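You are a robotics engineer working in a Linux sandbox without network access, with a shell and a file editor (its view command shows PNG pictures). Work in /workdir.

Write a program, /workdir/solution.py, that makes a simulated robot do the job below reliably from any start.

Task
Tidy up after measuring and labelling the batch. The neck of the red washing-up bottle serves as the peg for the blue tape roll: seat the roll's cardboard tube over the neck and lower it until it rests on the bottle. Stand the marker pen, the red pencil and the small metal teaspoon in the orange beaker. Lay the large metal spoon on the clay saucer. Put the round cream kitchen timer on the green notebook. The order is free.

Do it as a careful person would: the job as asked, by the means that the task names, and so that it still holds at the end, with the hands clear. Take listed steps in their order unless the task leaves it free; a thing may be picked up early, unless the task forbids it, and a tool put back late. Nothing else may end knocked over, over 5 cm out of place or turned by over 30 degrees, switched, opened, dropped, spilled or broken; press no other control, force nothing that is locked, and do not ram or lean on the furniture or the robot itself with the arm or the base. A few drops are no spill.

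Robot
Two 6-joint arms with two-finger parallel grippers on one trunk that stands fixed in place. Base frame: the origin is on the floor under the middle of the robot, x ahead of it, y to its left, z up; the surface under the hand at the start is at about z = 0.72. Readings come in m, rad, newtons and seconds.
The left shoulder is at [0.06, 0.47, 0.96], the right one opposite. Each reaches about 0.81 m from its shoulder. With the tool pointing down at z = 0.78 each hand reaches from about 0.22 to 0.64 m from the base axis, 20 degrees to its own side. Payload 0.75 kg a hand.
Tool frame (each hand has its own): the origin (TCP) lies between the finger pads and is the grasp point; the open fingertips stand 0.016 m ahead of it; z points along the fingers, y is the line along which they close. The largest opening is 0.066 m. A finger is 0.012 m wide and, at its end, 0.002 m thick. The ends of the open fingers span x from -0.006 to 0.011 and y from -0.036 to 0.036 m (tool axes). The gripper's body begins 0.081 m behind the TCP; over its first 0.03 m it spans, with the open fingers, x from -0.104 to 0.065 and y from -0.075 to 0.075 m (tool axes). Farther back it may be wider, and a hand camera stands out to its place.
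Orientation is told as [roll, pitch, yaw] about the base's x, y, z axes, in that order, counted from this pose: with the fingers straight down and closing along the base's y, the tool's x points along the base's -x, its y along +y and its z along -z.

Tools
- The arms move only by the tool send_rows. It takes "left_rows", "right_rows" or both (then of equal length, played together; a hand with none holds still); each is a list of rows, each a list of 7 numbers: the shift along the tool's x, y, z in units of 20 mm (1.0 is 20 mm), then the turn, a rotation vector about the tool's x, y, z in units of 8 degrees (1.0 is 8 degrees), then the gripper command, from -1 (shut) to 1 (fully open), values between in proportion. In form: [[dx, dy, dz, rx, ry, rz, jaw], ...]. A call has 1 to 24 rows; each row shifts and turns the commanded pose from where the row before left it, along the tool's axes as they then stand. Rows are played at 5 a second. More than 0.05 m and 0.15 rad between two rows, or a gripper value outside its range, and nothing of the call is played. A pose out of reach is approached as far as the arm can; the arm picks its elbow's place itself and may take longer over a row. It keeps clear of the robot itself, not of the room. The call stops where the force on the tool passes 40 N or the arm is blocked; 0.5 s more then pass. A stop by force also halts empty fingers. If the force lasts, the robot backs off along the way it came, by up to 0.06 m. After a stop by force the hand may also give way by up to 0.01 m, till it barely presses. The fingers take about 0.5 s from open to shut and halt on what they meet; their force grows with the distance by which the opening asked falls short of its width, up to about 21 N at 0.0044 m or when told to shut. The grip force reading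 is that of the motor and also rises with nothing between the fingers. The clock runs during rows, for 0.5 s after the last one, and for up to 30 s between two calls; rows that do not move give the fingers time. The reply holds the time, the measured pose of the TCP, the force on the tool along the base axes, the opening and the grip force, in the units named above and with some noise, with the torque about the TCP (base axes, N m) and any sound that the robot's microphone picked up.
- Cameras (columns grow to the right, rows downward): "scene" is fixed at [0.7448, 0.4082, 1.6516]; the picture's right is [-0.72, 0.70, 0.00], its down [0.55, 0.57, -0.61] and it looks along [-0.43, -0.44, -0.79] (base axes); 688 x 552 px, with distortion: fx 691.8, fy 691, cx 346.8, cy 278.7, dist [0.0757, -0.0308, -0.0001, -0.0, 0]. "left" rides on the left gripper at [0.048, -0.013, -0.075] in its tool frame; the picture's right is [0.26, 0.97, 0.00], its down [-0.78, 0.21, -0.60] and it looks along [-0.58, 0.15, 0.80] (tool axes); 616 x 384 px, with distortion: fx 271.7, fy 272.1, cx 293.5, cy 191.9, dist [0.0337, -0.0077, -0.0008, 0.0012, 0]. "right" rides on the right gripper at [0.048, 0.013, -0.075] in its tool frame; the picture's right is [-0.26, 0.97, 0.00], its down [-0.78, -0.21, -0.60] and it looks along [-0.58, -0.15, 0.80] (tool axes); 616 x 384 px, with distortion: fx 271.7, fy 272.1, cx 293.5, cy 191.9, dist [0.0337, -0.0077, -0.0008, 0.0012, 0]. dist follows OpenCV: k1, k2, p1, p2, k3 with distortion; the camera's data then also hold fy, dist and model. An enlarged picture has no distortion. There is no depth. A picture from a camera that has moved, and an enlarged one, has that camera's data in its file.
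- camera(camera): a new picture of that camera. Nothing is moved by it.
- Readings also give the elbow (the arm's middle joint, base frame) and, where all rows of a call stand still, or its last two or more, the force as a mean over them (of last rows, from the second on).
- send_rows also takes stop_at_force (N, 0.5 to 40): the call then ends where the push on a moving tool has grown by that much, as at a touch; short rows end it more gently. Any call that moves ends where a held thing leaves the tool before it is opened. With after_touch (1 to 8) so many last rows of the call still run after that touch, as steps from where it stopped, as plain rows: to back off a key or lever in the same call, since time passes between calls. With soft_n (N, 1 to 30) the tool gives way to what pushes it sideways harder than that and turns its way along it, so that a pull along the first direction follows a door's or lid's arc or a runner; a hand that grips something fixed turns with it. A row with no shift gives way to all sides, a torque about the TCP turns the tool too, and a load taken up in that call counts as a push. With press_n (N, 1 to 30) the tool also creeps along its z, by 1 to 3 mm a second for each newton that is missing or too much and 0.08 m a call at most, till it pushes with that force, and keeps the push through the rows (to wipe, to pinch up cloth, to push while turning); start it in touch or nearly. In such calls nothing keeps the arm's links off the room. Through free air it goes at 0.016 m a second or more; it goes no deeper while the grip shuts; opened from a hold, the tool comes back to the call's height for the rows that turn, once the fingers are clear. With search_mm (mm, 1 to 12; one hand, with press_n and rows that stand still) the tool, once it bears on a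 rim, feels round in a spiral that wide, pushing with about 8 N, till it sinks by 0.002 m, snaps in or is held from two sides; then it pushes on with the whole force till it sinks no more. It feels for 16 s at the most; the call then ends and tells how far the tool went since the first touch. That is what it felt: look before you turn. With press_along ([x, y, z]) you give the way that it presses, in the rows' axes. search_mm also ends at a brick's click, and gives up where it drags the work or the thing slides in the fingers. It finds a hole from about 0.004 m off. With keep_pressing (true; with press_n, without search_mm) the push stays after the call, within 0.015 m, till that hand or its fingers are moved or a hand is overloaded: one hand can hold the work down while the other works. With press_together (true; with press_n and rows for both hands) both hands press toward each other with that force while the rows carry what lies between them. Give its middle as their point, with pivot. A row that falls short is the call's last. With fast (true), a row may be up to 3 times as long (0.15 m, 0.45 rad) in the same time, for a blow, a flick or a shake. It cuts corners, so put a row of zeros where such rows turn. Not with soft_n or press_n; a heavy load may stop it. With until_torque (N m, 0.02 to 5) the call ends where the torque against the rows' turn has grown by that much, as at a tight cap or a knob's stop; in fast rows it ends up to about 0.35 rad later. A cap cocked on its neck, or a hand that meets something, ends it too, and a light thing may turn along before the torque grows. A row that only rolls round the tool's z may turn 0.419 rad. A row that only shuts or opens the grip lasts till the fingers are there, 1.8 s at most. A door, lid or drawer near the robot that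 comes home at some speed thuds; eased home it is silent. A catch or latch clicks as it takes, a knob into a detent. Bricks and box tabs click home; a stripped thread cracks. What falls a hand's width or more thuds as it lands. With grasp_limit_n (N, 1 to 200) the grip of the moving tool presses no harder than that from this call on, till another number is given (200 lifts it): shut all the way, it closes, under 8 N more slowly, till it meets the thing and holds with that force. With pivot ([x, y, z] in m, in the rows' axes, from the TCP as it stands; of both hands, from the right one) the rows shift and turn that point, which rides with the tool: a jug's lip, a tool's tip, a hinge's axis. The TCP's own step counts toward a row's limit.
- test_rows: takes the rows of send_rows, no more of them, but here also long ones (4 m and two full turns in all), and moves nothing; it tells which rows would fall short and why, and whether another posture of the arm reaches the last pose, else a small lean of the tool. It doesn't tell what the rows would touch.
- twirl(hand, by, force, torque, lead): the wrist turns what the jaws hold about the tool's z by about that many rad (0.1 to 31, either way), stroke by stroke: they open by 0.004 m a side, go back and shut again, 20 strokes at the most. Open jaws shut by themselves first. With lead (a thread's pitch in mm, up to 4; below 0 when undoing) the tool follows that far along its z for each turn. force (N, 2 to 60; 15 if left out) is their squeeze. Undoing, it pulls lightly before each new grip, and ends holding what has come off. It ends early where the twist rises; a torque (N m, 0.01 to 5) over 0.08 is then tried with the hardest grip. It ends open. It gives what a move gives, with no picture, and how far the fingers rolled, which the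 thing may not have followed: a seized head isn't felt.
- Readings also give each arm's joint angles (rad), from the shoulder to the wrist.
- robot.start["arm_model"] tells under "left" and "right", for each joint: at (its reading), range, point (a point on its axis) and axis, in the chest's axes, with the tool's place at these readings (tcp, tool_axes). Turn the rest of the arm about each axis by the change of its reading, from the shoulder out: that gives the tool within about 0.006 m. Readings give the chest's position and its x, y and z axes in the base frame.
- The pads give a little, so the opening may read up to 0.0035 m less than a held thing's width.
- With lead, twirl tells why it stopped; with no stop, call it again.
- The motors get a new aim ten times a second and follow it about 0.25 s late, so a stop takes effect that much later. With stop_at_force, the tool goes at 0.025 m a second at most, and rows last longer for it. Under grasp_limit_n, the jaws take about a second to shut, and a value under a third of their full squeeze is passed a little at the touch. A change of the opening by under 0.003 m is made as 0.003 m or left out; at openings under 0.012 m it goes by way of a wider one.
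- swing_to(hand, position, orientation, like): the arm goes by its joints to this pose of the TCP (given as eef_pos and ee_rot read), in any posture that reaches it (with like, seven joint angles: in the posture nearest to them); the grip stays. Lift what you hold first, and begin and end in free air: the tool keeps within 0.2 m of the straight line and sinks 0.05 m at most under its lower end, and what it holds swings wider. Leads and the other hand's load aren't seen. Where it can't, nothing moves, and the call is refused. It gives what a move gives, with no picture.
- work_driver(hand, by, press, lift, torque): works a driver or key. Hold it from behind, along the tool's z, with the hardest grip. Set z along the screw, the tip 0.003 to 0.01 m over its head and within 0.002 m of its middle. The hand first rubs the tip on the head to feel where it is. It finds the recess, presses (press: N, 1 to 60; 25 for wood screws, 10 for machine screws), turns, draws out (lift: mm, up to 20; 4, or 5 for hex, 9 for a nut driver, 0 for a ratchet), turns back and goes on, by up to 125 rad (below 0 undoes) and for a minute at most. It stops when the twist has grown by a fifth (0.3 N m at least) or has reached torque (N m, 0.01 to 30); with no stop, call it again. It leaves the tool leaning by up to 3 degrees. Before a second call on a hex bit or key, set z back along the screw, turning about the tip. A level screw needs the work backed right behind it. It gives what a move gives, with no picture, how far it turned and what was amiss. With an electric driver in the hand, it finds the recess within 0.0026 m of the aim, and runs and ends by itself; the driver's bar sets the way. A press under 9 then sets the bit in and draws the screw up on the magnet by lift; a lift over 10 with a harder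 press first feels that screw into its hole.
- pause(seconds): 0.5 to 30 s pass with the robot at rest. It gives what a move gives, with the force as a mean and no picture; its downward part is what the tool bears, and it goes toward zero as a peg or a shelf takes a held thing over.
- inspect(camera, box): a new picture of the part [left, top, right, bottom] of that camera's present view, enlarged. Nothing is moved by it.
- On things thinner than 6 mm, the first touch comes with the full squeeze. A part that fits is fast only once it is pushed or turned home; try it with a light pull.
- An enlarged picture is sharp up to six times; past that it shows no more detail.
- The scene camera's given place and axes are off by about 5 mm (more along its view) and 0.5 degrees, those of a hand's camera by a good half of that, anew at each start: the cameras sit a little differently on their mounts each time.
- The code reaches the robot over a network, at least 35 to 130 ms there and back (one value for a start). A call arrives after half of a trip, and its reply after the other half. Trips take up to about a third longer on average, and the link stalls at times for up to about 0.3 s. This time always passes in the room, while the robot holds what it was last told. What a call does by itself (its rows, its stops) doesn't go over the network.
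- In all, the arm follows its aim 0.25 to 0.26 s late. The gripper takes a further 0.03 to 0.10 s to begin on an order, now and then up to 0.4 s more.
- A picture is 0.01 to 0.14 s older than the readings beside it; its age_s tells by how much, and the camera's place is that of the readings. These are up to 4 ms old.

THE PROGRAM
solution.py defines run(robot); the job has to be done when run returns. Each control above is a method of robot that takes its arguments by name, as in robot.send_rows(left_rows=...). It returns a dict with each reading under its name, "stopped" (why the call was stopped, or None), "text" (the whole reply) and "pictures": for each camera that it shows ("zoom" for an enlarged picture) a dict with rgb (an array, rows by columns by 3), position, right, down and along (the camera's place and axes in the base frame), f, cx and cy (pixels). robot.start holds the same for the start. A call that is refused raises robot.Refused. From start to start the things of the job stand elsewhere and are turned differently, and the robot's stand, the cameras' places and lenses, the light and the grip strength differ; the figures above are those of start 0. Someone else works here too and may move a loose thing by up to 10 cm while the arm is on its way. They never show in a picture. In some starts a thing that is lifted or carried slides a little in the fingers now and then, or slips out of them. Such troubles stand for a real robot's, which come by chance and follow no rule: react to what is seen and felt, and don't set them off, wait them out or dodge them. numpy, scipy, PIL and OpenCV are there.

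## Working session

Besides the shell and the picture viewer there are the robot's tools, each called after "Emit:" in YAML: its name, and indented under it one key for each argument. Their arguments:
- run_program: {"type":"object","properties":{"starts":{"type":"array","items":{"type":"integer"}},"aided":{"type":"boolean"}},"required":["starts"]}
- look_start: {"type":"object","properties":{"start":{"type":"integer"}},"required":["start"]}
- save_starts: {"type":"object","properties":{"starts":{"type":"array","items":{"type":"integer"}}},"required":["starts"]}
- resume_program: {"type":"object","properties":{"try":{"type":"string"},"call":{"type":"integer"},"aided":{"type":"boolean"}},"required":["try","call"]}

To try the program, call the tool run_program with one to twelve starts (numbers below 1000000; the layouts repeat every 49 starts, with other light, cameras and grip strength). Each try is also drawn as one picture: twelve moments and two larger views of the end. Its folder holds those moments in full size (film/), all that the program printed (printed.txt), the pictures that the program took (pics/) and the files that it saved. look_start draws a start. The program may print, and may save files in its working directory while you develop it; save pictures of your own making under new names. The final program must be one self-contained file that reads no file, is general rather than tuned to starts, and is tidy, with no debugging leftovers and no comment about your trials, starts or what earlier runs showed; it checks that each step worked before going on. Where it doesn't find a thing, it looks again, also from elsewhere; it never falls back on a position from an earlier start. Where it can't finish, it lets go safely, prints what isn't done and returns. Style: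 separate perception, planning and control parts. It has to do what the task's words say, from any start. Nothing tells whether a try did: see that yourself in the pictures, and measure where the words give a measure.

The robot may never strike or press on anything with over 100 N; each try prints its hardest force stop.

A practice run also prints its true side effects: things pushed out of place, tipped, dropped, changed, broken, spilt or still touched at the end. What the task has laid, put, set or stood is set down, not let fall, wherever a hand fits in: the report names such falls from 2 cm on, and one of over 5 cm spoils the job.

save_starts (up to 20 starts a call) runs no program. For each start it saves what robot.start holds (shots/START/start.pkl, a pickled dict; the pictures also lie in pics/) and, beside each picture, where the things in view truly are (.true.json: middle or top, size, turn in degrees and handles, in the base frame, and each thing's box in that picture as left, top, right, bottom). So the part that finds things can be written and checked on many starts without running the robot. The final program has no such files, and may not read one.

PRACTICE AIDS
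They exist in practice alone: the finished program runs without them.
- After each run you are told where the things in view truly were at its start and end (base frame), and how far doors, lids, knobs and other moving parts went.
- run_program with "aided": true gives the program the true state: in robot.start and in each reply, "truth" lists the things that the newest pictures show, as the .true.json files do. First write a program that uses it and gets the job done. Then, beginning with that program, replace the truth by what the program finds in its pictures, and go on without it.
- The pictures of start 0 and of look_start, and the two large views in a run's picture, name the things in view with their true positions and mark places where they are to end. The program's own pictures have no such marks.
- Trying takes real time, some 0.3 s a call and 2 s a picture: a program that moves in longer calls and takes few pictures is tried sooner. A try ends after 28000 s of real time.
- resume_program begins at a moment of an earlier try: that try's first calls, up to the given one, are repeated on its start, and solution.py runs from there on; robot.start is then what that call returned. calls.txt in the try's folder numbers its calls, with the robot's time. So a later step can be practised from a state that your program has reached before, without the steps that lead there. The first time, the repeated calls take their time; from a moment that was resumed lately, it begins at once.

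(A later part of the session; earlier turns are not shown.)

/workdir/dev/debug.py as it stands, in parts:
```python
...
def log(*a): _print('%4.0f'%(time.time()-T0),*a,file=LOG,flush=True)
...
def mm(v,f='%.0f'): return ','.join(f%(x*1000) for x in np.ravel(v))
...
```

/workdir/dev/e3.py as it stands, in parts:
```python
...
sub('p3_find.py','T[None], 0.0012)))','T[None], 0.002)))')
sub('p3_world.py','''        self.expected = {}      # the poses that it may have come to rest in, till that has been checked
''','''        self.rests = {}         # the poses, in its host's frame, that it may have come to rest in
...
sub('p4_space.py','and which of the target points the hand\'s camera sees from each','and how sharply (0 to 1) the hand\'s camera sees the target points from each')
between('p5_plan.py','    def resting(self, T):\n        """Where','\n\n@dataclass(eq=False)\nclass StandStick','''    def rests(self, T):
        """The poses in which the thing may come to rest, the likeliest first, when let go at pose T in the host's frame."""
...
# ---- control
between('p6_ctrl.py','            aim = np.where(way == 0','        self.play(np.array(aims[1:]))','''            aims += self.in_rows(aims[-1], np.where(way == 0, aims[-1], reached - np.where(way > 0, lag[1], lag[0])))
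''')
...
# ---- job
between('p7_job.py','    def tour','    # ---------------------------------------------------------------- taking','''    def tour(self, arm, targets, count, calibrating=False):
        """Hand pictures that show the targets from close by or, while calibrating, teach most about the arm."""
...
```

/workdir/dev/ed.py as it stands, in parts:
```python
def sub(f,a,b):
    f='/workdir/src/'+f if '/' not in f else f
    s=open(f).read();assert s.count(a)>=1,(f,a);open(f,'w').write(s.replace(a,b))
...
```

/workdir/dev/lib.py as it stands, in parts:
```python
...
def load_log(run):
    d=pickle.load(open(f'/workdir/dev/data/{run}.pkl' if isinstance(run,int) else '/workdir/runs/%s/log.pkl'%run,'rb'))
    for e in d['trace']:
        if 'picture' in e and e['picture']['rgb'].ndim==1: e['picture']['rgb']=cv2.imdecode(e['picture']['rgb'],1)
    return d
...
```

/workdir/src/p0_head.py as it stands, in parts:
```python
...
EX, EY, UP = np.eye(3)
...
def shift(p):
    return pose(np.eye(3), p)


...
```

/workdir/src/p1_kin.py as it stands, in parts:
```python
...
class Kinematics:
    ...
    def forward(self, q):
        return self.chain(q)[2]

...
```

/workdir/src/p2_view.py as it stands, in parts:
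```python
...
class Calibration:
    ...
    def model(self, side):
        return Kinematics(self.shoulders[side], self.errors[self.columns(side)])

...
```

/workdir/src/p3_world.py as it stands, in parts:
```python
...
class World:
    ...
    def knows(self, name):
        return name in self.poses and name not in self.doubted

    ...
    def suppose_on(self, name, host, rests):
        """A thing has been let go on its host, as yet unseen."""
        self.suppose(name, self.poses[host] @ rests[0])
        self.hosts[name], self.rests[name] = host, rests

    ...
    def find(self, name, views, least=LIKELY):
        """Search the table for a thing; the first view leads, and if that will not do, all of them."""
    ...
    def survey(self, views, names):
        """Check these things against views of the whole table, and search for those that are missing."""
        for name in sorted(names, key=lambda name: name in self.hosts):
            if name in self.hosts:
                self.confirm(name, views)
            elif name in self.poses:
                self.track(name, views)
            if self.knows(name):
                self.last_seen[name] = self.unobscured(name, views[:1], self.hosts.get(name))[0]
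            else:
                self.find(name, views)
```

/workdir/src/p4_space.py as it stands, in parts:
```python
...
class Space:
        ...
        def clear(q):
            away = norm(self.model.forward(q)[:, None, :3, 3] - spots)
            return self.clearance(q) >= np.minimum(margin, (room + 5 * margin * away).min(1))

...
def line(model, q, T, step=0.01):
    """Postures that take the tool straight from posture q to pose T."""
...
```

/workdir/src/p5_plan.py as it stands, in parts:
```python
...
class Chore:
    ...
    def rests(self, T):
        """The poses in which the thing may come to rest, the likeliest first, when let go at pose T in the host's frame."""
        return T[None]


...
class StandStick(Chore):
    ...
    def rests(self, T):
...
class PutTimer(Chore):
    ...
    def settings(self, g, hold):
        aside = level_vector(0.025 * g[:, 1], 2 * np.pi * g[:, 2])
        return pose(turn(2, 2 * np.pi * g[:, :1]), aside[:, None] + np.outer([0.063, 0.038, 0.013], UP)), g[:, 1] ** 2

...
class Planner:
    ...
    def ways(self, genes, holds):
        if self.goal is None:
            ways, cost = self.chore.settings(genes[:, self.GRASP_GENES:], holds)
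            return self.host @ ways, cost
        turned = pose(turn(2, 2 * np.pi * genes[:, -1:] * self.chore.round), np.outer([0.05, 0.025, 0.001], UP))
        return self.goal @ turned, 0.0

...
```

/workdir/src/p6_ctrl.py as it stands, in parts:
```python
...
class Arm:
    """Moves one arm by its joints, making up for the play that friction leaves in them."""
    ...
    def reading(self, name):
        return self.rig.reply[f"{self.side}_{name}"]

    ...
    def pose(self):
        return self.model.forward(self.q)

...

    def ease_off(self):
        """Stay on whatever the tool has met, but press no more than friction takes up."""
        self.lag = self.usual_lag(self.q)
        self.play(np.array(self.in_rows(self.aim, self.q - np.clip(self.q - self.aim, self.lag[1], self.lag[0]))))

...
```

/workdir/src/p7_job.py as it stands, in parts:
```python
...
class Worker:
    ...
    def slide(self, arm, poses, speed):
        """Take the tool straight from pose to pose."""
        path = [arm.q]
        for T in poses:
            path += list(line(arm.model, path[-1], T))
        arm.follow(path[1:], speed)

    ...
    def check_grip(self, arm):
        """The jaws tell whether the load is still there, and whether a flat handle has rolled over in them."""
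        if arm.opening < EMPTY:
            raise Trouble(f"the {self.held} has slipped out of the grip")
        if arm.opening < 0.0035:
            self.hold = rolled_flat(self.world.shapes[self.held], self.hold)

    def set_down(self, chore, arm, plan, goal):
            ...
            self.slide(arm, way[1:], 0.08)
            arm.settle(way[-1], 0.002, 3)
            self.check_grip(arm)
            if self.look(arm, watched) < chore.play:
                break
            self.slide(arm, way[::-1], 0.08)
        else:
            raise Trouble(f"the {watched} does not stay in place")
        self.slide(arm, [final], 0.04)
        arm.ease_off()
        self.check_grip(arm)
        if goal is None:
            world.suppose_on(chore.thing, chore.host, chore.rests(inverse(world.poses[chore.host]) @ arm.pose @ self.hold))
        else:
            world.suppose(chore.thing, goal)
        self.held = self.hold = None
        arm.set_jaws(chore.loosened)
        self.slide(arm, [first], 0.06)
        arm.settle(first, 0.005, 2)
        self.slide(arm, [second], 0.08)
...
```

```bash
cd /workdir; cat src/p4_space.py; sed -n 1,181p src/p0_head.py
```

```text
# ======================================================================================
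# Planning: free space and routes
# ======================================================================================

ROBOT_STAND = [prism((-0.05, 0), 0.785, 0.835, 0.002, half=(0.22, 0.63)), prism((-0.2, 0), 0.8, 1.7, 0.04)]
SELF_MARGIN = 0.005     # the robot keeps this far from its stand, by where its readings put the hand
NO_BALLS = np.zeros((0, 4))


def least_gap(prisms, balls):
    return (distance_to(prisms, balls[..., :3]) - balls[..., 3]).min(-1, initial=0.12)


def link_balls(model, q):
    """Balls along the forearm and the upper arm."""
    elbow, wrist, _ = model.chain(q)
    share = np.array([0.15, 0.32, 0.5, 0.68, 0.85, 1.0])[:, None]
    fore = wrist[..., None, :] + share * (elbow - wrist)[..., None, :]
    upper = model.shoulder + share[1:] * (elbow - model.shoulder)[..., None, :]
    centres = np.concatenate([fore, upper], -2)
    return np.concatenate([centres, np.full(centres.shape[:-1] + (1,), 0.042)], -1)


@dataclass
class Space:
    """What one arm, with its jaws at some opening and perhaps a load, has to keep clear of."""

    side: str
    model: Kinematics
    prisms: list
    opening: float = FULL_OPENING
    load: np.ndarray = field(default_factory=lambda: NO_BALLS)

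    def gap(self, balls):
        own_base = [prism(self.model.shoulder, 0.8, 1.03, 0.075)]
        return least_gap(self.prisms + ROBOT_STAND + own_base, balls)

    def clearance(self, q, at_table=False):
        """The least gap of the arm, the hand and its load. At a grasp, the fingertips and the load may be at the table."""
        fingers, body = hand_balls(self.side, self.opening)
        balls = carried(self.model.forward(q), np.vstack([fingers, self.load, body]))
        above = balls[..., 2] - balls[..., 3] - TABLE
        above[..., :len(fingers) + len(self.load)] += 0.03 * at_table
        links = link_balls(self.model, q)
        as_read = carried(Kinematics(self.model.shoulder).forward(q), body)
        return np.min([self.gap(balls), above.min(-1), least_gap(self.prisms + ROBOT_STAND, links),
                       least_gap(ROBOT_STAND, as_read) - SELF_MARGIN], 0)

    def waypoints(self, start, goal, count):
        """Postures that might serve on a way: round both ends, straight above and behind them, and between."""
        chance = np.random.default_rng(0)
        share = np.clip(chance.uniform(-0.4, 1.4, (count, 1)), 0, 1)
        noise = chance.normal(size=(count, 6)) * [0.25, 0.25, 0.3, 0.2, 0.3, 0.15] - [0, 0.4, 0, 0, 0, 0]
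        postures = [start + share * (goal - start) + chance.uniform(0.05, 1, (count, 1)) * noise]
        up, back = combinations([0, 0.03, 0.06, 0.1, 0.15, 0.2], [0, 0.04, 0.09])
        for q in (start, goal):
            postures.append(self.model.solve_near(shift(np.outer(up, UP)) @ self.model.forward(q) @ shift(np.outer(-back, UP)), q))
        postures = np.vstack(postures)
        over_table = self.model.forward(postures)[:, 0, 3] > 0.25
        return postures[(self.model.margin(postures) > 0.02) & (over_table | (len(self.load) == 0))]

    def route(self, start, goal):
        """Corners of a short way through joint space, with a wide margin if there is room for one."""
        for margin, count in product((0.045, 0.03, 0.018, 0.008), (50, 200)):
            corners = self.route_with(start, goal, margin, count)
            if corners is not None:
                return corners
        raise Trouble(f"no free way for the {self.side} arm")

    def route_with(self, start, goal, margin, count):
        """The shortest way by the waypoints that keeps the margin, or near its ends what they have."""
        ends = np.array([start, goal])
        room, spots = self.clearance(ends) - 0.002, self.model.forward(ends)[:, :3, 3]

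        def clear(q):
            away = norm(self.model.forward(q)[:, None, :3, 3] - spots)
            return self.clearance(q) >= np.minimum(margin, (room + 5 * margin * away).min(1))

        def joined(a, b):
            return clear(np.linspace(a, b, int(effort(b - a) / 0.02) + 3)).all()

        if joined(start, goal):
            return [goal]
        nodes = self.waypoints(start, goal, count)
        nodes = np.vstack([ends, nodes[clear(nodes)]])
        lengths, tried = effort(nodes[:, None] - nodes) ** 1.2 + 0.02, {}
        for _ in range(400):
            onward, way = dijkstra(lengths, indices=1, return_predecessors=True)[1], [0]
            while way[-1] > 1 or len(way) == 1:
                way.append(onward[way[-1]])
            if way[-1] != 1:
                return None
            for leg in zip(way, way[1:]):
                tried[leg] = tried.get(leg) or joined(*nodes[list(leg)])
                lengths[leg] = lengths[leg[::-1]] = lengths[leg] * tried[leg]
            if all(tried[leg] for leg in zip(way, way[1:])):
                return nodes[way[1:]]
        return None


def effort(step):
    """Roughly how far (m) a change of the joints moves the farthest part of the hand."""
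    return norm(step * np.array([0.6, 0.6, 0.45, 0.2, 0.22, 0.11]))


def line(model, q, T, step=0.01):
    """Postures that take the tool straight from posture q to pose T."""
    start = model.forward(q)
    twist = twist_between(start, T)
    count = int(max(norm(twist[3:]) / step, norm(twist[:3]) / (4 * step))) + 1
    path = [q]
    for share in np.arange(1, count + 1) / count:
        path.append(model.solve_near(nudged(start, twist * share), path[-1]))
    return np.array(path[1:])


def lookouts(space, lens, targets, seed, count=4000):
    """Postures well clear of everything, and how sharply (0 to 1) the hand's camera sees the target points from each."""
    chance = np.random.default_rng(seed)
    outward = 1 if space.side == "left" else -1
    spots = chance.uniform([0.25, -0.15, 0.82], [0.56, 0.42, 1.02], (count, 3)) * [1, outward, 1]
    heading = bearing(spots - space.model.shoulder) + chance.normal(0, 0.9, count)
    axes = tool_axes(heading, chance.uniform(0, 1.4, count), chance.uniform(-np.pi, np.pi, count))
    q = space.model.solve(pose(axes, spots)).reshape(-1, 6)
    q = q[(space.model.margin(q) > 0.08) & (np.abs(q[:, 2] - 1.7) < 0.75) & (np.abs(q[:, 3]) < 2.0)]
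    q = q[space.clearance(q) > 0.055]
    tool = space.model.forward(q)
    eye = (tool @ lens.T)[:, None, :3, 3]
    near = norm(targets[:, :2] - eye[..., :2]) < 1.8 * (eye[..., 2] - TABLE)
    return q, (lens.sees(apply(inverse(tool), targets)) & near) / (1 + (norm(targets - eye) / 0.25) ** 2)
"""Tidy the table: tape roll on the bottle, pens and teaspoon in the beaker, spoon on the saucer, timer on the notebook."""
from contextlib import contextmanager
from copy import copy
from dataclasses import dataclass, field, replace
from itertools import product

import cv2
import numpy as np
from scipy.optimize import least_squares
from scipy.sparse.csgraph import dijkstra
from scipy.spatial.transform import Rotation

TABLE = 0.72
SIDES = ("left", "right")
EX, EY, UP = np.eye(3)
DOWN = np.diag([-1.0, 1.0, -1.0])


class Trouble(Exception):
    """A step did not work out; the job looks again and retries."""


class Impasse(Trouble):
    """A chore cannot be done as things stand; the job goes on with the others first."""


@contextmanager
def tolerated(kind=Trouble):
    """Tell of such a trouble and go on."""
    try:
        yield
    except kind as trouble:
        print(trouble)


# ======================================================================================
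# Geometry
# ======================================================================================

def turn(axis, angle):
    """Rotation matrices about the x (0), y (1) or z (2) axis for any array of angles."""
    angle = np.asarray(angle, float)
    i, j = (axis + 1) % 3, (axis + 2) % 3
    R = np.zeros(angle.shape + (3, 3))
    R[..., axis, axis] = 1
    R[..., i, i] = R[..., j, j] = np.cos(angle)
    R[..., j, i] = np.sin(angle)
    R[..., i, j] = -np.sin(angle)
    return R


def from_rotvec(v):
    return Rotation.from_rotvec(v).as_matrix()


def to_rotvec(R):
    return Rotation.from_matrix(R).as_rotvec()


def wrap(angle):
    return (angle + np.pi) % (2 * np.pi) - np.pi


def norm(v):
    return np.linalg.norm(v, axis=-1)


def unit(v):
    return v / np.maximum(norm(v), 1e-12)[..., None]


def bearing(v):
    return np.arctan2(v[..., 1], v[..., 0])


def pose(R, p):
    """Homogeneous 4 x 4 poses from rotations and positions (broadcast)."""
    R, p = np.asarray(R, float), np.asarray(p, float)
    T = np.zeros(np.broadcast_shapes(R.shape[:-2], p.shape[:-1]) + (4, 4))
    T[..., :3, :3], T[..., :3, 3], T[..., 3, 3] = R, p, 1
    return T


def shift(p):
    return pose(np.eye(3), p)


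def inverse(T):
    Rt = np.swapaxes(T[..., :3, :3], -1, -2)
    return pose(Rt, -(Rt @ T[..., :3, 3:])[..., 0])


def apply(T, points):
    """Points (n, 3) carried by poses (..., 4, 4), giving (..., n, 3)."""
    return points @ np.swapaxes(T[..., :3, :3], -1, -2) + T[..., None, :3, 3]


def nudged(T, twist):
    """The pose turned about its own origin and shifted, both along the base axes."""
    return pose(from_rotvec(twist[:3]) @ T[:3, :3], T[:3, 3] + twist[3:])


def twist_between(A, B):
    """The twist that nudges pose A into pose B."""
    spin = to_rotvec(B[..., :3, :3] @ np.swapaxes(A[..., :3, :3], -1, -2))
    return np.concatenate([spin, B[..., :3, 3] - A[..., :3, 3]], -1)


def tool_axes(heading, lean, spin=0.0):
    """Tool axes that lean from straight down toward a heading, spun about the fingers."""
    return turn(2, heading) @ turn(1, -np.asarray(lean, float)) @ DOWN @ turn(2, spin)


def combinations(*values):
    """Every combination of the given values, as one flat array for each of them."""
    return [g.ravel() for g in np.meshgrid(*values, indexing="ij")]


def level_vector(length, angle):
    return np.stack(np.broadcast_arrays(length * np.cos(angle), length * np.sin(angle), 0.0), -1)


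def circle(count):
    return level_vector(1.0, np.linspace(0, 2 * np.pi, count, endpoint=False))


def prism(at, low, high, radius, hole=0.0, half=(0.0, 0.0), yaw=0.0, skin=0.0):
    """An upright solid: a rectangle grown by a radius, hollow out to the radius of its hole, with a skin all round."""
    return [at[0], at[1], yaw, half[0], half[1], radius, hole or -1.0, skin, low, high]


def as_prisms(balls):
    return [prism((x, y), z, z, 0.0, skin=radius) for x, y, z, radius in balls]


def shrunk(prisms, by):
    return [[*solid[:7], solid[7] - by, *solid[8:]] for solid in prisms]


def carried(T, balls):
    """Balls (x, y, z, radius) carried by poses (..., 4, 4)."""
    centres = apply(T, balls[:, :3])
    return np.concatenate([centres, np.broadcast_to(balls[:, 3:], centres.shape[:-1] + (1,))], -1)


def distance_to(prisms, points):
    """Signed distance from points (..., 3) to the nearest prism, up to 0.12 m."""
    nearest = np.full(points.shape[:-1], 0.12, np.float32)
    x, y, z = (np.ascontiguousarray(points[..., k], np.float32) for k in range(3))
    first, last = np.array([[v.min(initial=9), v.max(initial=-9)] for v in (x, y, z)]).T
    for px, py, yaw, half_x, half_y, radius, hole, skin, low, high in np.float32(prisms):
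        beside = np.maximum(first - [px, py, high], [px, py, low] - last) - skin
        if max(beside[:2].max() - radius - half_x - half_y, beside[2]) > 0.12:
            continue
        dx, dy = x - px, y - py
        if half_x or half_y:
            c, s = np.cos(yaw), np.sin(yaw)
            dx, dy = np.maximum(np.abs(c * dx + s * dy) - half_x, 0), np.maximum(np.abs(c * dy - s * dx) - half_y, 0)
        out = np.sqrt(dx * dx + dy * dy)
        side, up = np.maximum(out - radius, hole - out), np.maximum(low - z, z - high)
        outside = np.sqrt(np.maximum(side, 0) ** 2 + np.maximum(up, 0) ** 2)
        np.minimum(nearest, outside + np.minimum(np.maximum(side, up), 0) - skin, out=nearest)
    return nearest


def corners_of(prisms):
    """Points round the top and bottom edges of prisms."""
    points, ring = [], circle(24)
    for x, y, yaw, half_x, half_y, radius, _, skin, low, high in prisms:
        edge = (ring * (radius + skin) + np.sign(ring + 1e-9) * [half_x, half_y, 0]) @ turn(2, yaw).T
        points += [edge + [x, y, low - skin], edge + [x, y, high + skin]]
    return np.vstack(points)


def placed(prisms, T):
    """Prisms given in a thing's own frame, with the thing at pose T."""
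    prisms = np.array(prisms, float)
    centres = apply(T, np.c_[prisms[:, :2], prisms[:, 8:].mean(1)])
    prisms[:, 8:] += (centres[:, 2] - prisms[:, 8:].mean(1))[:, None]
    prisms[:, :2], prisms[:, 2] = centres[:, :2], prisms[:, 2] + bearing(T[:3, 0])
    return prisms.tolist()
```

```bash
cd /workdir; cat dev/ed.py; cat > /tmp/e1.py <<'EOF'
import sys; sys.path.insert(0,'/workdir/dev')
def rep(f,a,b):
    p='/workdir/src/'+f; s=open(p).read(); assert s.count(a)==1,(f,a,s.count(a)); open(p,'w').write(s.replace(a,b))
rep('p6_ctrl.py','''    def ease_off(self):
''','''    def lower(self, T):
        """Go down to a pose in short steps, or till the load meets something. Tells how far above the pose that is."""
        lag = self.lag
        for q in line(self.model, self.q, T, 0.009):
            self.lag = lag
            self.follow([q], 0.04)
            if self.pose[2, 3] - self.model.forward(q)[2, 3] > 0.008:
                break
        self.ease_off()
        return max(self.pose[2, 3] - T[2, 3], 0.0)

    def ease_off(self):
''')
rep('p7_job.py','''        self.slide(arm, [final], 0.04)
        arm.ease_off()
        self.check_grip(arm)
''','''        first, second = shift(UP * arm.lower(final)) @ [first, second]
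        self.check_grip(arm)
''')
rep('p5_plan.py','np.outer([0.063, 0.038, 0.013], UP)','np.outer([0.08, 0.058, 0.013], UP)')
rep('p5_plan.py','np.outer([0.05, 0.025, 0.001], UP)','np.outer([0.065, 0.045, 0.001], UP)')
rep('p3_world.py','''            else:
                self.find(name, views)
''','''            else:
                self.find(name, views)
            if name in self.suspected and not self.knows(name):
                self.suppose_on(name, self.suspected.pop(name), self.rests[name])
''')
EOF
python /tmp/e1.py; cat >> dev/debug.py <<'EOF'
_lower=Arm.lower;_follow=Arm.follow;STEPS=[]
def follow(a,path,*x):
    _follow(a,path,*x);STEPS.append('%s/%.0f'%(mm(a.pose[2,3]-a.model.forward(path[-1])[2,3]),a.reading('contact_force')[2]))
Arm.follow=follow
def lower(a,T):
    STEPS.clear();r=_lower(a,T);log('   lower',*STEPS,'miss',mm(a.pose[:3,3]-T[:3,3]));return r
Arm.lower=lower
EOF
./build.sh dev/debug.py
```

```text
def sub(f,a,b):
    f='/workdir/src/'+f if '/' not in f else f
    s=open(f).read();assert s.count(a)>=1,(f,a);open(f,'w').write(s.replace(a,b))
def between(f,a,b,new):
    """replace from the start of a up to (not including) b; b=None means the end"""
    f='/workdir/src/'+f if '/' not in f else f
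    s=open(f).read();i=s.index(a);j=len(s) if b is None else s.index(b,i+1);open(f,'w').write(s[:i]+new+s[j:])
2222 solution.py
```

Emit:
run_program:
  starts: [57,2,50,56,58,59]
  aided: true

```text
start 57: the program ran to its end; ended at 656 s after 427 calls; force stops 0; side effects: none; picture: runs/043_start57/film.png
truly, at the start (base frame, m): kitchen timer middle [0.472, -0.186, 0.737], turned -175.0 degrees; notebook middle [0.345, -0.325, 0.726], turned -88.0 degrees; spoon middle [0.26, 0.18, 0.729], turned -90.0 degrees; plant saucer middle [0.376, 0.35, 0.734], turned 89.0 degrees; marker pen middle [0.367, 0.074, 0.729], turned -10.0 degrees; orange beaker middle [0.552, 0.028, 0.778], turned -1.0 degrees; pencil middle [0.372, -0.073, 0.724], turned 93.0 degrees; teaspoon middle [0.474, -0.092, 0.727], turned 155.0 degrees; masking tape middle [0.4, 0.173, 0.732], turned -179.0 degrees; washing-up liquid middle [0.5, 0.183, 0.832], turned 90.0 degrees; dial middle [0.472, -0.186, 0.768], turned to 0.0 degrees (shut 0.0, open 355.0)
truly, at the end (base frame, m): kitchen timer middle [0.344, -0.326, 0.75], turned 126.0 degrees; notebook middle [0.345, -0.325, 0.726], turned -88.0 degrees; spoon middle [0.343, 0.328, 0.746], turned 32.0 degrees; plant saucer middle [0.376, 0.35, 0.734], turned 89.0 degrees; marker pen middle [0.571, 0.031, 0.791], turned -3.0 degrees; orange beaker middle [0.553, 0.029, 0.778], turned -1.0 degrees; pencil middle [0.542, 0.038, 0.798], turned -57.0 degrees; teaspoon middle [0.559, 0.041, 0.788], turned -132.0 degrees; masking tape middle [0.5, 0.182, 0.86], turned -160.0 degrees; washing-up liquid middle [0.5, 0.183, 0.832], turned 90.0 degrees; dial middle [0.344, -0.326, 0.781], turned to 0.0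 degrees (shut 0.0, open 355.0)
truly, parts that move: dial turns from 0 (shut) to 355 (open) degrees: 0 at the start, 0 to 0 on the way, 0 at the end
the right hand did not get the teaspoon
the right arm was stopped: stopped in row 5 (right hand): the held thing left the tool; the commanded pose is now the measured one

start 2: the program ran to its end; ended at 610 s after 442 calls; force stops 0; side effects: none; picture: runs/043_start2/film.png
truly, at the start (base frame, m): kitchen timer middle [0.453, -0.201, 0.737], turned -83.0 degrees; notebook middle [0.283, -0.271, 0.726], turned -84.0 degrees; spoon middle [0.212, 0.207, 0.729], turned 71.0 degrees; plant saucer middle [0.423, 0.303, 0.734], turned -5.0 degrees; marker pen middle [0.33, 0.01, 0.729], turned 0.0 degrees; orange beaker middle [0.5, -0.07, 0.778], turned -90.0 degrees; pencil middle [0.318, -0.03, 0.724], turned -178.0 degrees; teaspoon middle [0.358, -0.097, 0.727], turned -154.0 degrees; masking tape middle [0.358, 0.12, 0.732], turned -116.0 degrees; washing-up liquid middle [0.573, 0.044, 0.832], turned 133.0 degrees; dial middle [0.453, -0.201, 0.768], turned to 0.0 degrees (shut 0.0, open 355.0); white bottle cap middle [0.681, -0.257, 1.099], turned -46.0 degrees
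truly, at the end (base frame, m): kitchen timer middle [0.285, -0.274, 0.75], turned -27.0 degrees; notebook middle [0.283, -0.271, 0.726], turned -84.0 degrees; spoon middle [0.385, 0.307, 0.746], turned 1.0 degrees; plant saucer middle [0.423, 0.303, 0.734], turned -5.0 degrees; marker pen middle [0.509, -0.045, 0.791], turned -164.0 degrees; orange beaker middle [0.5, -0.07, 0.778], turned -90.0 degrees; pencil middle [0.487, -0.066, 0.798], turned -32.0 degrees; teaspoon middle [0.509, -0.062, 0.787], turned -146.0 degrees; masking tape middle [0.571, 0.043, 0.861], turned -155.0 degrees; washing-up liquid middle [0.573, 0.044, 0.832], turned 133.0 degrees; dial middle [0.285, -0.274, 0.781], turned to 0.0 degrees (shut 0.0, open 355.0)
truly, parts that move: dial turns from 0 (shut) to 355 (open) degrees: 0 at the start, 0 to 0 on the way, 0 at the end
the left arm was stopped: stopped in row 8 (left hand): the held thing left the tool; the commanded pose is now the measured one
the teaspoon is not where it was

start 50: the program ran to its end; ended at 556 s after 391 calls; force stops 0; side effects: none; picture: runs/043_start50/film.png
truly, at the start (base frame, m): kitchen timer middle [0.533, -0.183, 0.737], turned 143.0 degrees; notebook middle [0.307, -0.311, 0.726], turned -62.0 degrees; spoon middle [0.237, 0.1, 0.729], turned -78.0 degrees; plant saucer middle [0.42, 0.34, 0.734], turned -90.0 degrees; marker pen middle [0.418, 0.051, 0.729], turned 10.0 degrees; orange beaker middle [0.579, 0.025, 0.778], turned 36.0 degrees; pencil middle [0.366, -0.04, 0.724], turned 7.0 degrees; teaspoon middle [0.322, -0.116, 0.727], turned 15.0 degrees; masking tape middle [0.383, 0.179, 0.732], turned -11.0 degrees; washing-up liquid middle [0.591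, 0.235, 0.832], turned -136.0 degrees; dial middle [0.533, -0.183, 0.768], turned to 0.0 degrees (shut 0.0, open 355.0)
truly, at the end (base frame, m): kitchen timer middle [0.314, -0.314, 0.75], turned -154.0 degrees; notebook middle [0.307, -0.311, 0.726], turned -62.0 degrees; spoon middle [0.428, 0.379, 0.746], turned -97.0 degrees; plant saucer middle [0.42, 0.34, 0.734], turned -90.0 degrees; marker pen middle [0.586, 0.005, 0.79], turned 53.0 degrees; orange beaker middle [0.58, 0.026, 0.778], turned 36.0 degrees; pencil middle [0.583, 0.041, 0.798], turned -131.0 degrees; teaspoon middle [0.59, 0.034, 0.788], turned -144.0 degrees; masking tape middle [0.59, 0.235, 0.86], turned -55.0 degrees; washing-up liquid middle [0.591, 0.235, 0.832], turned -136.0 degrees; dial middle [0.314, -0.314, 0.781], turned to 0.0 degrees (shut 0.0, open 355.0)
truly, parts that move: dial turns from 0 (shut) to 355 (open) degrees: 0 at the start, 0 to 0 on the way, 0 at the end
the teaspoon is not where it was

start 56: the program ran to its end; ended at 469 s after 333 calls; force stops 0; side effects: none; picture: runs/043_start56/film.png
truly, at the start (base frame, m): kitchen timer middle [0.536, -0.259, 0.737], turned -126.0 degrees; notebook middle [0.306, -0.359, 0.726], turned 88.0 degrees; spoon middle [0.241, 0.138, 0.729], turned -68.0 degrees; plant saucer middle [0.396, 0.258, 0.734], turned -88.0 degrees; marker pen middle [0.267, -0.052, 0.729], turned -145.0 degrees; orange beaker middle [0.491, -0.099, 0.778], turned 66.0 degrees; pencil middle [0.309, -0.158, 0.724], turned -2.0 degrees; teaspoon middle [0.388, -0.205, 0.727], turned 170.0 degrees; masking tape middle [0.389, 0.08, 0.732], turned -18.0 degrees; washing-up liquid middle [0.634, 0.097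, 0.832], turned -15.0 degrees; dial middle [0.536, -0.259, 0.768], turned to 0.0 degrees (shut 0.0, open 355.0)
truly, at the end (base frame, m): kitchen timer middle [0.307, -0.356, 0.75], turned -38.0 degrees; notebook middle [0.306, -0.359, 0.726], turned 88.0 degrees; spoon middle [0.392, 0.297, 0.746], turned -84.0 degrees; plant saucer middle [0.396, 0.258, 0.734], turned -88.0 degrees; marker pen middle [0.493, -0.1, 0.789], turned -74.0 degrees; orange beaker middle [0.491, -0.1, 0.778], turned 66.0 degrees; pencil middle [0.5, -0.118, 0.8], turned -22.0 degrees; teaspoon middle [0.487, -0.085, 0.788], turned -66.0 degrees; masking tape middle [0.634, 0.098, 0.861], turned -87.0 degrees; washing-up liquid middle [0.634, 0.097, 0.832], turned -15.0 degrees; dial middle [0.307, -0.356, 0.781], turned to 0.0 degrees (shut 0.0, open 355.0)
truly, parts that move: dial turns from 0 (shut) to 355 (open) degrees: 0 at the start, 0 to 0 on the way, 0 at the end

start 58: the program ran to its end; ended at 497 s after 370 calls; force stops 0; side effects: none; picture: runs/043_start58/film.png
truly, at the start (base frame, m): kitchen timer middle [0.518, -0.261, 0.737], turned 57.0 degrees; notebook middle [0.329, -0.341, 0.726], turned 84.0 degrees; spoon middle [0.261, 0.268, 0.729], turned -92.0 degrees; plant saucer middle [0.468, 0.358, 0.734], turned -101.0 degrees; marker pen middle [0.366, 0.063, 0.729], turned 2.0 degrees; orange beaker middle [0.644, 0.067, 0.778], turned 40.0 degrees; pencil middle [0.366, -0.077, 0.724], turned 28.0 degrees; teaspoon middle [0.262, -0.186, 0.727], turned -145.0 degrees; masking tape middle [0.428, 0.187, 0.732], turned 91.0 degrees; washing-up liquid middle [0.631, 0.211, 0.832], turned -74.0 degrees; dial middle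 [0.518, -0.261, 0.768], turned to 0.0 degrees (shut 0.0, open 355.0)
truly, at the end (base frame, m): kitchen timer middle [0.329, -0.333, 0.75], turned 7.0 degrees; notebook middle [0.329, -0.341, 0.726], turned 84.0 degrees; spoon middle [0.436, 0.379, 0.746], turned -36.0 degrees; plant saucer middle [0.468, 0.358, 0.734], turned -101.0 degrees; marker pen middle [0.633, 0.081, 0.79], turned -17.0 degrees; orange beaker middle [0.644, 0.067, 0.778], turned 40.0 degrees; pencil middle [0.63, 0.066, 0.798], turned -5.0 degrees; teaspoon middle [0.623, 0.044, 0.791], turned 44.0 degrees; masking tape middle [0.631, 0.211, 0.861], turned 91.0 degrees; washing-up liquid middle [0.631, 0.211, 0.832], turned -74.0 degrees; dial middle [0.329, -0.333, 0.781], turned to 0.0 degrees (shut 0.0, open 355.0)
truly, parts that move: dial turns from 0 (shut) to 355 (open) degrees: 0 at the start, 0 to 0 on the way, 0 at the end

start 59: the program ran to its end; ended at 583 s after 423 calls; force stops 0; side effects: none; picture: runs/043_start59/film.png
truly, at the start (base frame, m): kitchen timer middle [0.505, -0.226, 0.737], turned -164.0 degrees; notebook middle [0.395, -0.409, 0.726], turned -91.0 degrees; spoon middle [0.243, 0.15, 0.729], turned 105.0 degrees; plant saucer middle [0.432, 0.208, 0.734], turned 88.0 degrees; marker pen middle [0.359, -0.058, 0.729], turned -5.0 degrees; orange beaker middle [0.616, -0.092, 0.778], turned -150.0 degrees; pencil middle [0.338, -0.123, 0.724], turned -164.0 degrees; teaspoon middle [0.345, -0.239, 0.727], turned -6.0 degrees; masking tape middle [0.384, 0.056, 0.732], turned -85.0 degrees; washing-up liquid middle [0.601, 0.129, 0.832], turned 7.0 degrees; dial middle [0.505, -0.226, 0.768], turned to 0.0 degrees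 (shut 0.0, open 355.0); white bottle cap middle [0.731, -0.307, 1.099], turned -46.0 degrees
truly, at the end (base frame, m): kitchen timer middle [0.395, -0.408, 0.75], turned -122.0 degrees; notebook middle [0.395, -0.409, 0.726], turned -91.0 degrees; spoon middle [0.435, 0.17, 0.746], turned 93.0 degrees; plant saucer middle [0.432, 0.208, 0.734], turned 88.0 degrees; marker pen middle [0.619, -0.105, 0.788], turned 171.0 degrees; orange beaker middle [0.616, -0.092, 0.778], turned -150.0 degrees; pencil middle [0.626, -0.092, 0.8], turned 172.0 degrees; teaspoon middle [0.628, -0.086, 0.788], turned -150.0 degrees; masking tape middle [0.601, 0.131, 0.861], turned -127.0 degrees; washing-up liquid middle [0.601, 0.129, 0.832], turned 7.0 degrees; dial middle [0.395, -0.408, 0.781], turned to 0.0 degrees (shut 0.0, open 355.0)
truly, parts that move: dial turns from 0 (shut) to 355 (open) degrees: 0 at the start, 0 to 0 on the way, 0 at the end
the timer is not where it was
the spoon is not where it was
```

```bash
cd /workdir; grep -h "lower" runs/043_*/log.txt | cut -c5-110; for s in 57 2 50 59; do echo == $s; grep -n -B7 -A9 "PRINT" runs/043_start$s/log.txt | grep -v "lower\|PLAN" | cut -c1-190 | head -48; done
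```

```text
    lower 0/5 0/5 -0/4 0/5 -1/6 0/6 miss -1,-1,0
    lower -1/5 -2/4 3/5 miss -0,-0,3
    lower 1/5 1/6 1/5 2/7 miss 2,-0,2
    lower -0/5 0/5 0/5 miss 1,-2,-0
    lower 1/6 -0/7 1/7 miss -1,-0,1
    lower 3/7 1/8 1/8 miss 1,0,1
    lower -1/5 -0/5 -1/4 -1/5 -1/6 3/16 miss 3,-0,3
    lower 0/4 0/5 1/5 miss 0,1,0
    lower -1/4 1/5 -0/6 1/6 miss -0,-1,1
    lower 4/6 4/6 4/6 miss 1,1,3
    lower 0/6 1/7 1/7 miss 0,-0,1
    lower 0/6 2/6 1/6 miss -1,-0,0
    lower -1/5 -0/5 1/5 1/5 0/5 3/12 miss 0,-1,3
    lower -1/5 -1/4 1/6 miss 0,1,1
    lower 2/5 2/6 2/5 2/6 miss 0,-0,2
    lower 4/5 1/5 1/5 miss -0,1,0
    lower -2/6 -1/7 0/2 miss 1,1,-1
    lower -1/10 -1/11 -0/9 miss -1,2,-0
    lower 1/3 1/4 0/4 1/5 1/5 miss 0,0,1
    lower -1/4 -2/5 -2/4 1/6 miss 2,1,1
    lower 0/6 1/6 0/5 1/7 miss 0,-0,1
    lower -1/6 -1/6 1/6 miss -0,-0,0
    lower -1/5 -2/6 -1/5 miss -1,0,-1
    lower 0/7 -1/7 -0/7 miss -0,1,0
    lower -0/5 0/5 0/5 -0/4 0/8 miss 1,1,0
    lower 1/4 2/4 3/4 2/5 miss 0,1,2
    lower 0/6 0/7 0/5 1/6 miss -1,-0,-0
    lower 2/7 -1/6 -0/8 miss -1,-0,0
    lower -0/7 1/7 -1/8 miss -0,-2,-1
    lower -0/6 1/6 0/5 miss -0,1,1
    lower 1/4 0/5 0/5 -0/5 0/5 miss 1,0,-0
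    lower 1/4 0/4 0/3 0/5 miss 0,3,-1
    lower 1/5 -1/4 -2/4 -1/6 miss 0,0,-1
    lower -0/6 -0/6 -0/8 miss -1,1,-0
    lower 2/6 3/5 3/5 miss 2,0,3
    lower 1/5 0/6 -1/5 miss -2,0,-2
== 57
24- 419   #15 track saucer here 0.95/0.8 other 0.95 by 1 at 374,348,0 yaw 0 moved 0.1  
26- 430    set_down call 196 w  true 343,328,26 yaw 32.0 tilt 9 thought 341,327,23
27- 439   #16 confirm spoon 0.82 at 342,327,15 yaw 32 moved 2.7  
29- 463   #17 track teaspoon here 0.70/1.5 other 0.73 by 3 at 470,-93,0 yaw 155 moved 0.3  
30- 471   #18 track teaspoon here 0.73/1.6 other 0.79 by 6 at 470,-93,0 yaw 155 moved 0.3  
31: 481 PRINT the right hand did not get the teaspoon
33- 518   #20 track teaspoon here 0.72/2.0 other 0.73 by 1 at 470,-93,0 yaw 155 moved 0.3  
34- 532   #21 track teaspoon here 0.72/2.0 other 0.73 by 1 at 470,-93,0 yaw 155 moved 0.0  
35- 545    shut call 263 w 8.3 tcp 515,-115,15
36: 547 PRINT the right arm was stopped: stopped in row 5 (right hand): the held thing left the tool
37- 551    retake right moved -2,-2,-6
38- 563   #22 track teaspoon here 0.46/0.9 other 0.78 by 8 at 474,-98,0 yaw 151 moved 8.0  true 478,-97,7 yaw 151.0 tilt 0
39- 595   #23 refine teaspoon s 0.74/3.4 at 474,-98,0 yaw 151 moved 0.4  
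41- 616   #24 track teaspoon here 0.72/2.0 other 0.72 by 1 at 474,-98,0 yaw 151 moved 0.0  
42- 625   #25 track teaspoon here 0.71/2.0 other 0.74 by 1 at 473,-97,0 yaw 150 moved 1.1  
43- 633    shut call 303 w 8.3 tcp 518,-123,16
44- 635    take call 304 w 8.3 true 476,-96,54 yaw 151.0 tilt 1 
45- 650   #26 in hand 0.84 resid -2,0,-2 tilt+2
== 2
21- 376   #12 track spoon here 0.91/1.1 other 0.95 by 4 at 212,208,0 yaw 71 moved 2.5  
23- 389   #13 track spoon here 0.82/0.7 other 0.87 by 7 at 211,208,0 yaw 71 moved 0.7  
24- 396    shut call 180 w 1.7 tcp 217,205,21
25- 400    take call 181 w 1.9 true 216,205,61 yaw 58.0 tilt 55 
27: 407 PRINT the left arm was stopped: stopped in row 8 (left hand): the held thing left the tool
28- 411    retake left moved 0,-0,-0
29- 424   #14 track spoon here 0.05/1.0 other 0.80 by 182 at 282,296,0 yaw -33 moved 182.1  true 275,285,9 yaw -40.0 tilt 17
30- 452   #15 refine spoon s 0.79/3.2 at 275,284,0 yaw -41 moved 14.5  true 275,285,9 yaw -40.0 tilt 17
32- 488    shut call 230 w 10.4 tcp 241,317,17
33- 492    take call 231 w 10.0 true 276,283,58 yaw -40.0 tilt 19 
34- 501   #18 in hand 0.89 resid 3,1,-1 tilt+13 -> shift -2,1,-1 swing 2 resid 1,-0,-1 tilt+11
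36- 520    set_down call 248 w  true 385,307,26 yaw 1.0 tilt 8 thought 384,305,23
37- 529   #20 confirm spoon 0.80 at 384,308,15 yaw 2 moved 7.1  true 385,307,26 yaw 1.0 tilt 8
39- 556   #22 track teaspoon here 0.41/0.8 other 0.53 by 84 at 358,-96,0 yaw -152 moved 0.0 DOUBT true 358,-97,7 yaw -154.0 tilt 0
40- 562   #23 track teaspoon here 0.40/0.8 other 0.53 by 84 at 358,-96,0 yaw -152 moved 0.0 DOUBT true 358,-97,7 yaw -154.0 tilt 0
41: 562 PRINT the teaspoon is not where it was
43- 606   #26 track teaspoon here 0.47/0.8 other 0.59 by 61 at 356,-97,0 yaw -151 moved 2.1  
44- 614    shut call 315 w 8.3 tcp 405,-71,18
45- 616    take call 316 w 8.3 true 358,-95,58 yaw -152.0 tilt 2 
46- 628   #27 in hand 0.98 resid 1,1,1 tilt+3 -> shift -0,1,2 swing -1 resid -0,-1,2 tilt+2
47- 641   #28 track beaker here 0.95/0.8 other 0.94 by 1 at 500,-70,0 yaw 0 moved 0.0  
49- 651    set_down call 337 w  true 510,-62,67 yaw -142.0 tilt 66 thought 509,-63,69
== 50
24- 387   #14 in hand 0.90 resid 1,-0,-1 tilt+4 -> shift -1,-1,1 swing 1 resid 2,-0,-0 tilt+3
26- 404    set_down call 187 w  true 428,379,26 yaw -97.0 tilt 9 thought 426,376,23
27- 415   #16 confirm spoon 0.70 at 426,377,15 yaw -98 moved 4.0  true 428,379,26 yaw -97.0 tilt 9
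29- 433   #18 track teaspoon here 0.12/1.9 other 0.88 by 66 at 323,-118,0 yaw 17 moved 0.0 DOUBT true 303,-179,7 yaw 15.0 tilt 5
30- 439   #19 track teaspoon here 0.11/1.9 other 0.88 by 65 at 323,-118,0 yaw 17 moved 0.0 DOUBT true 303,-179,7 yaw 15.0 tilt 5
31: 439 PRINT the teaspoon is not where it was
32- 455   #20 track teaspoon here 0.10/1.0 other 0.88 by 67 at 303,-181,0 yaw 16 moved 66.9  true 303,-179,7 yaw 15.0 tilt 5
33- 502   #21 refine teaspoon s 0.82/3.0 at 303,-181,0 yaw 15 moved 1.5  
35- 536    shut call 254 w 8.5 tcp 257,-192,16
36- 539    take call 255 w 8.5 true 303,-178,57 yaw 15.0 tilt 5 
37- 553   #24 in hand 0.98 resid 1,-0,-0 tilt+0 -> shift -2,-2,3 swing 0 resid -1,-4,2 tilt-0
38- 565   #25 track beaker here 0.92/0.8 other 0.92 by 1 at 578,23,0 yaw 0 moved 0.1  
40- 575    set_down call 274 w  true 590,33,68 yaw -144.0 tilt 68 thought 589,32,70
== 59
1-  29    retake left moved -1,0,-1
3- 215   #2 track timer here 0.50/0.8 other 0.53 by 2 at 507,-228,0 yaw 0 moved 0.6  
4- 222   #3 track timer here 0.39/0.8 other 0.53 by 6 at 507,-228,0 yaw 0 moved 0.0 DOUBT true 505,-226,17 yaw -164.0 tilt 0
5- 225   #4 track timer here 0.36/0.8 other 0.51 by 6 at 507,-228,0 yaw 0 moved 0.0 DOUBT true 505,-226,17 yaw -164.0 tilt 0
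6: 225 PRINT the timer is not where it was
8- 243    retake right moved -1,0,-1
9- 250   #6 track timer here 0.40/0.8 other 0.57 by 63 at 507,-227,0 yaw 0 moved 0.3  
10- 258   #7 track timer here 0.52/0.8 other 0.59 by 20 at 507,-227,0 yaw 0 moved 0.3  
11- 269    shut call 115 w 61.0 tcp 506,-232,26
12- 272    take call 116 w 61.0 true 498,-229,59 yaw -163.0 tilt 1 
13- 281   #8 in hand 0.74 resid -1,-1,1 tilt-0 -> shift 5,0,1 swing 5 resid -1,-0,5 tilt-5
15- 304    set_down call 133 w  true 395,-408,30 yaw -122.0 tilt 0 thought 397,-411,43
--
20- 357   #13 in hand 0.98 resid -1,1,0 tilt+0 -> shift 1,2,0 swing -0 resid -2,-2,1 tilt+0
22- 382    set_down call 180 w  true 601,131,141 yaw -127.0 tilt 0 thought 603,125,140
23- 396   #15 confirm tape 0 tilt 0 0.93 at 604,128,128 yaw 10 moved 2.5  
25- 409   #16 track spoon here 0.49/1.0 other 0.74 by 28 at 247,149,0 yaw 104 moved 0.0 DOUBT true 263,71,9 yaw 105.0 tilt 0
26- 414   #17 track spoon here 0.48/1.0 other 0.66 by 83 at 247,149,0 yaw 104 moved 0.0 DOUBT true 263,71,9 yaw 105.0 tilt 0
27: 414 PRINT the spoon is not where it was
28- 430   #18 track spoon here 0.26/0.8 other 0.93 by 83 at 267,68,0 yaw 105 moved 83.3  true 263,71,9 yaw 105.0 tilt 0
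29- 471   #19 refine spoon s 0.70/3.6 at 266,68,0 yaw 105 moved 1.6  
31- 489   #20 track spoon here 0.71/1.1 other 0.72 by 2 at 265,68,0 yaw 105 moved 0.7  
32- 499   #21 track spoon here 0.78/0.9 other 0.81 by 3 at 266,68,0 yaw 106 moved 0.5  
33- 508    shut call 241 w 10.0 tcp 284,17,15
34- 510    take call 242 w 10.0 true 263,72,58 yaw 106.0 tilt 4 
35- 519   #22 in hand 0.94 resid -0,1,-1 tilt+0
36- 520   #22 track saucer here 0.77/0.9 other 0.77 by 0 at 435,206,0 yaw 0 moved 0.2  
```

```bash
cd /workdir; for f in runs/02[2-9]*/log.txt runs/035*/log.txt runs/039*/log.txt runs/04[1-3]*/log.txt; do awk -v f=$(basename $(dirname $f)) '/PLAN/{th=$3} /shut call/{if(cur!="")print cur" ok"; cur=f" "th" w="$6} /left the tool|slipped|did not get/{if(cur!="")print cur" LOST "$0; cur=""} END{if(cur!="")print cur" ok"}' $f; done > /tmp/g.txt; grep LOST /tmp/g.txt | cut -c1-150; echo; awk '{split($3,a,"="); k=$2 (a[2]<3.5?"-flat":""); n[k]++; if($4=="LOST")l[k]++} END{for(k in n)print k,n[k],l[k]+0}' /tmp/g.txt; grep "spoon w=[12]\." /tmp/g.txt | cut -c1-60
```

```text
022_start5 spoon w=9.7 LOST  396 PRINT the left arm was stopped: stopped in row 7 (left hand): the held thing left the tool
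028_start53 teaspoon w=8.2 LOST  432 PRINT the right arm was stopped: stopped in row 9 (right hand): the held thing left the tool
029_start57 teaspoon w=0.0 LOST  519 PRINT the right hand did not get the teaspoon
029_start57 teaspoon w=0.0 LOST  610 PRINT the right hand did not get the teaspoon
029_start57 teaspoon w=0.0 LOST  731 PRINT the right hand did not get the teaspoon
029_start57 teaspoon w=0.0 LOST  814 PRINT the right hand did not get the teaspoon
029_start57 teaspoon w=7.3 LOST  906 PRINT the right arm was stopped: stopped in row 4 (right hand): the held thing left the tool
029_start66 tape w=18.9 LOST  327 PRINT the left arm was stopped: stopped in row 6 (left hand): the held thing left the tool
029_start66 teaspoon w=8.0 LOST  723 PRINT the right arm was stopped: stopped in row 6 (right hand): the held thing left the tool
039_start57 tape w=17.7 LOST  228 PRINT the left arm was stopped: stopped in row 7 (left hand): the held thing left the tool
042_start2 timer w=61.0 LOST  224 PRINT the timer has slipped out of the grip
043_start2 spoon w=1.7 LOST  407 PRINT the left arm was stopped: stopped in row 8 (left hand): the held thing left the tool
043_start57 spoon w=9.9 LOST  481 PRINT the right hand did not get the teaspoon
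043_start57 teaspoon w=8.3 LOST  547 PRINT the right arm was stopped: stopped in row 5 (right hand): the held thing left the tool

pencil 31 0
tape 44 2
spoon-flat 7 1
marker 31 0
timer 38 1
teaspoon 36 4
spoon 26 2
teaspoon-flat 4 4
022_start2 spoon w=1.7 ok
028_start18 spoon w=1.7 ok
028_start55 spoon w=1.6 ok
029_start61 spoon w=2.7 ok
035_start21 spoon w=1.6 ok
042_start2 spoon w=1.9 ok
043_start2 spoon w=1.7 LOST  407 PRINT the left arm was stop
```

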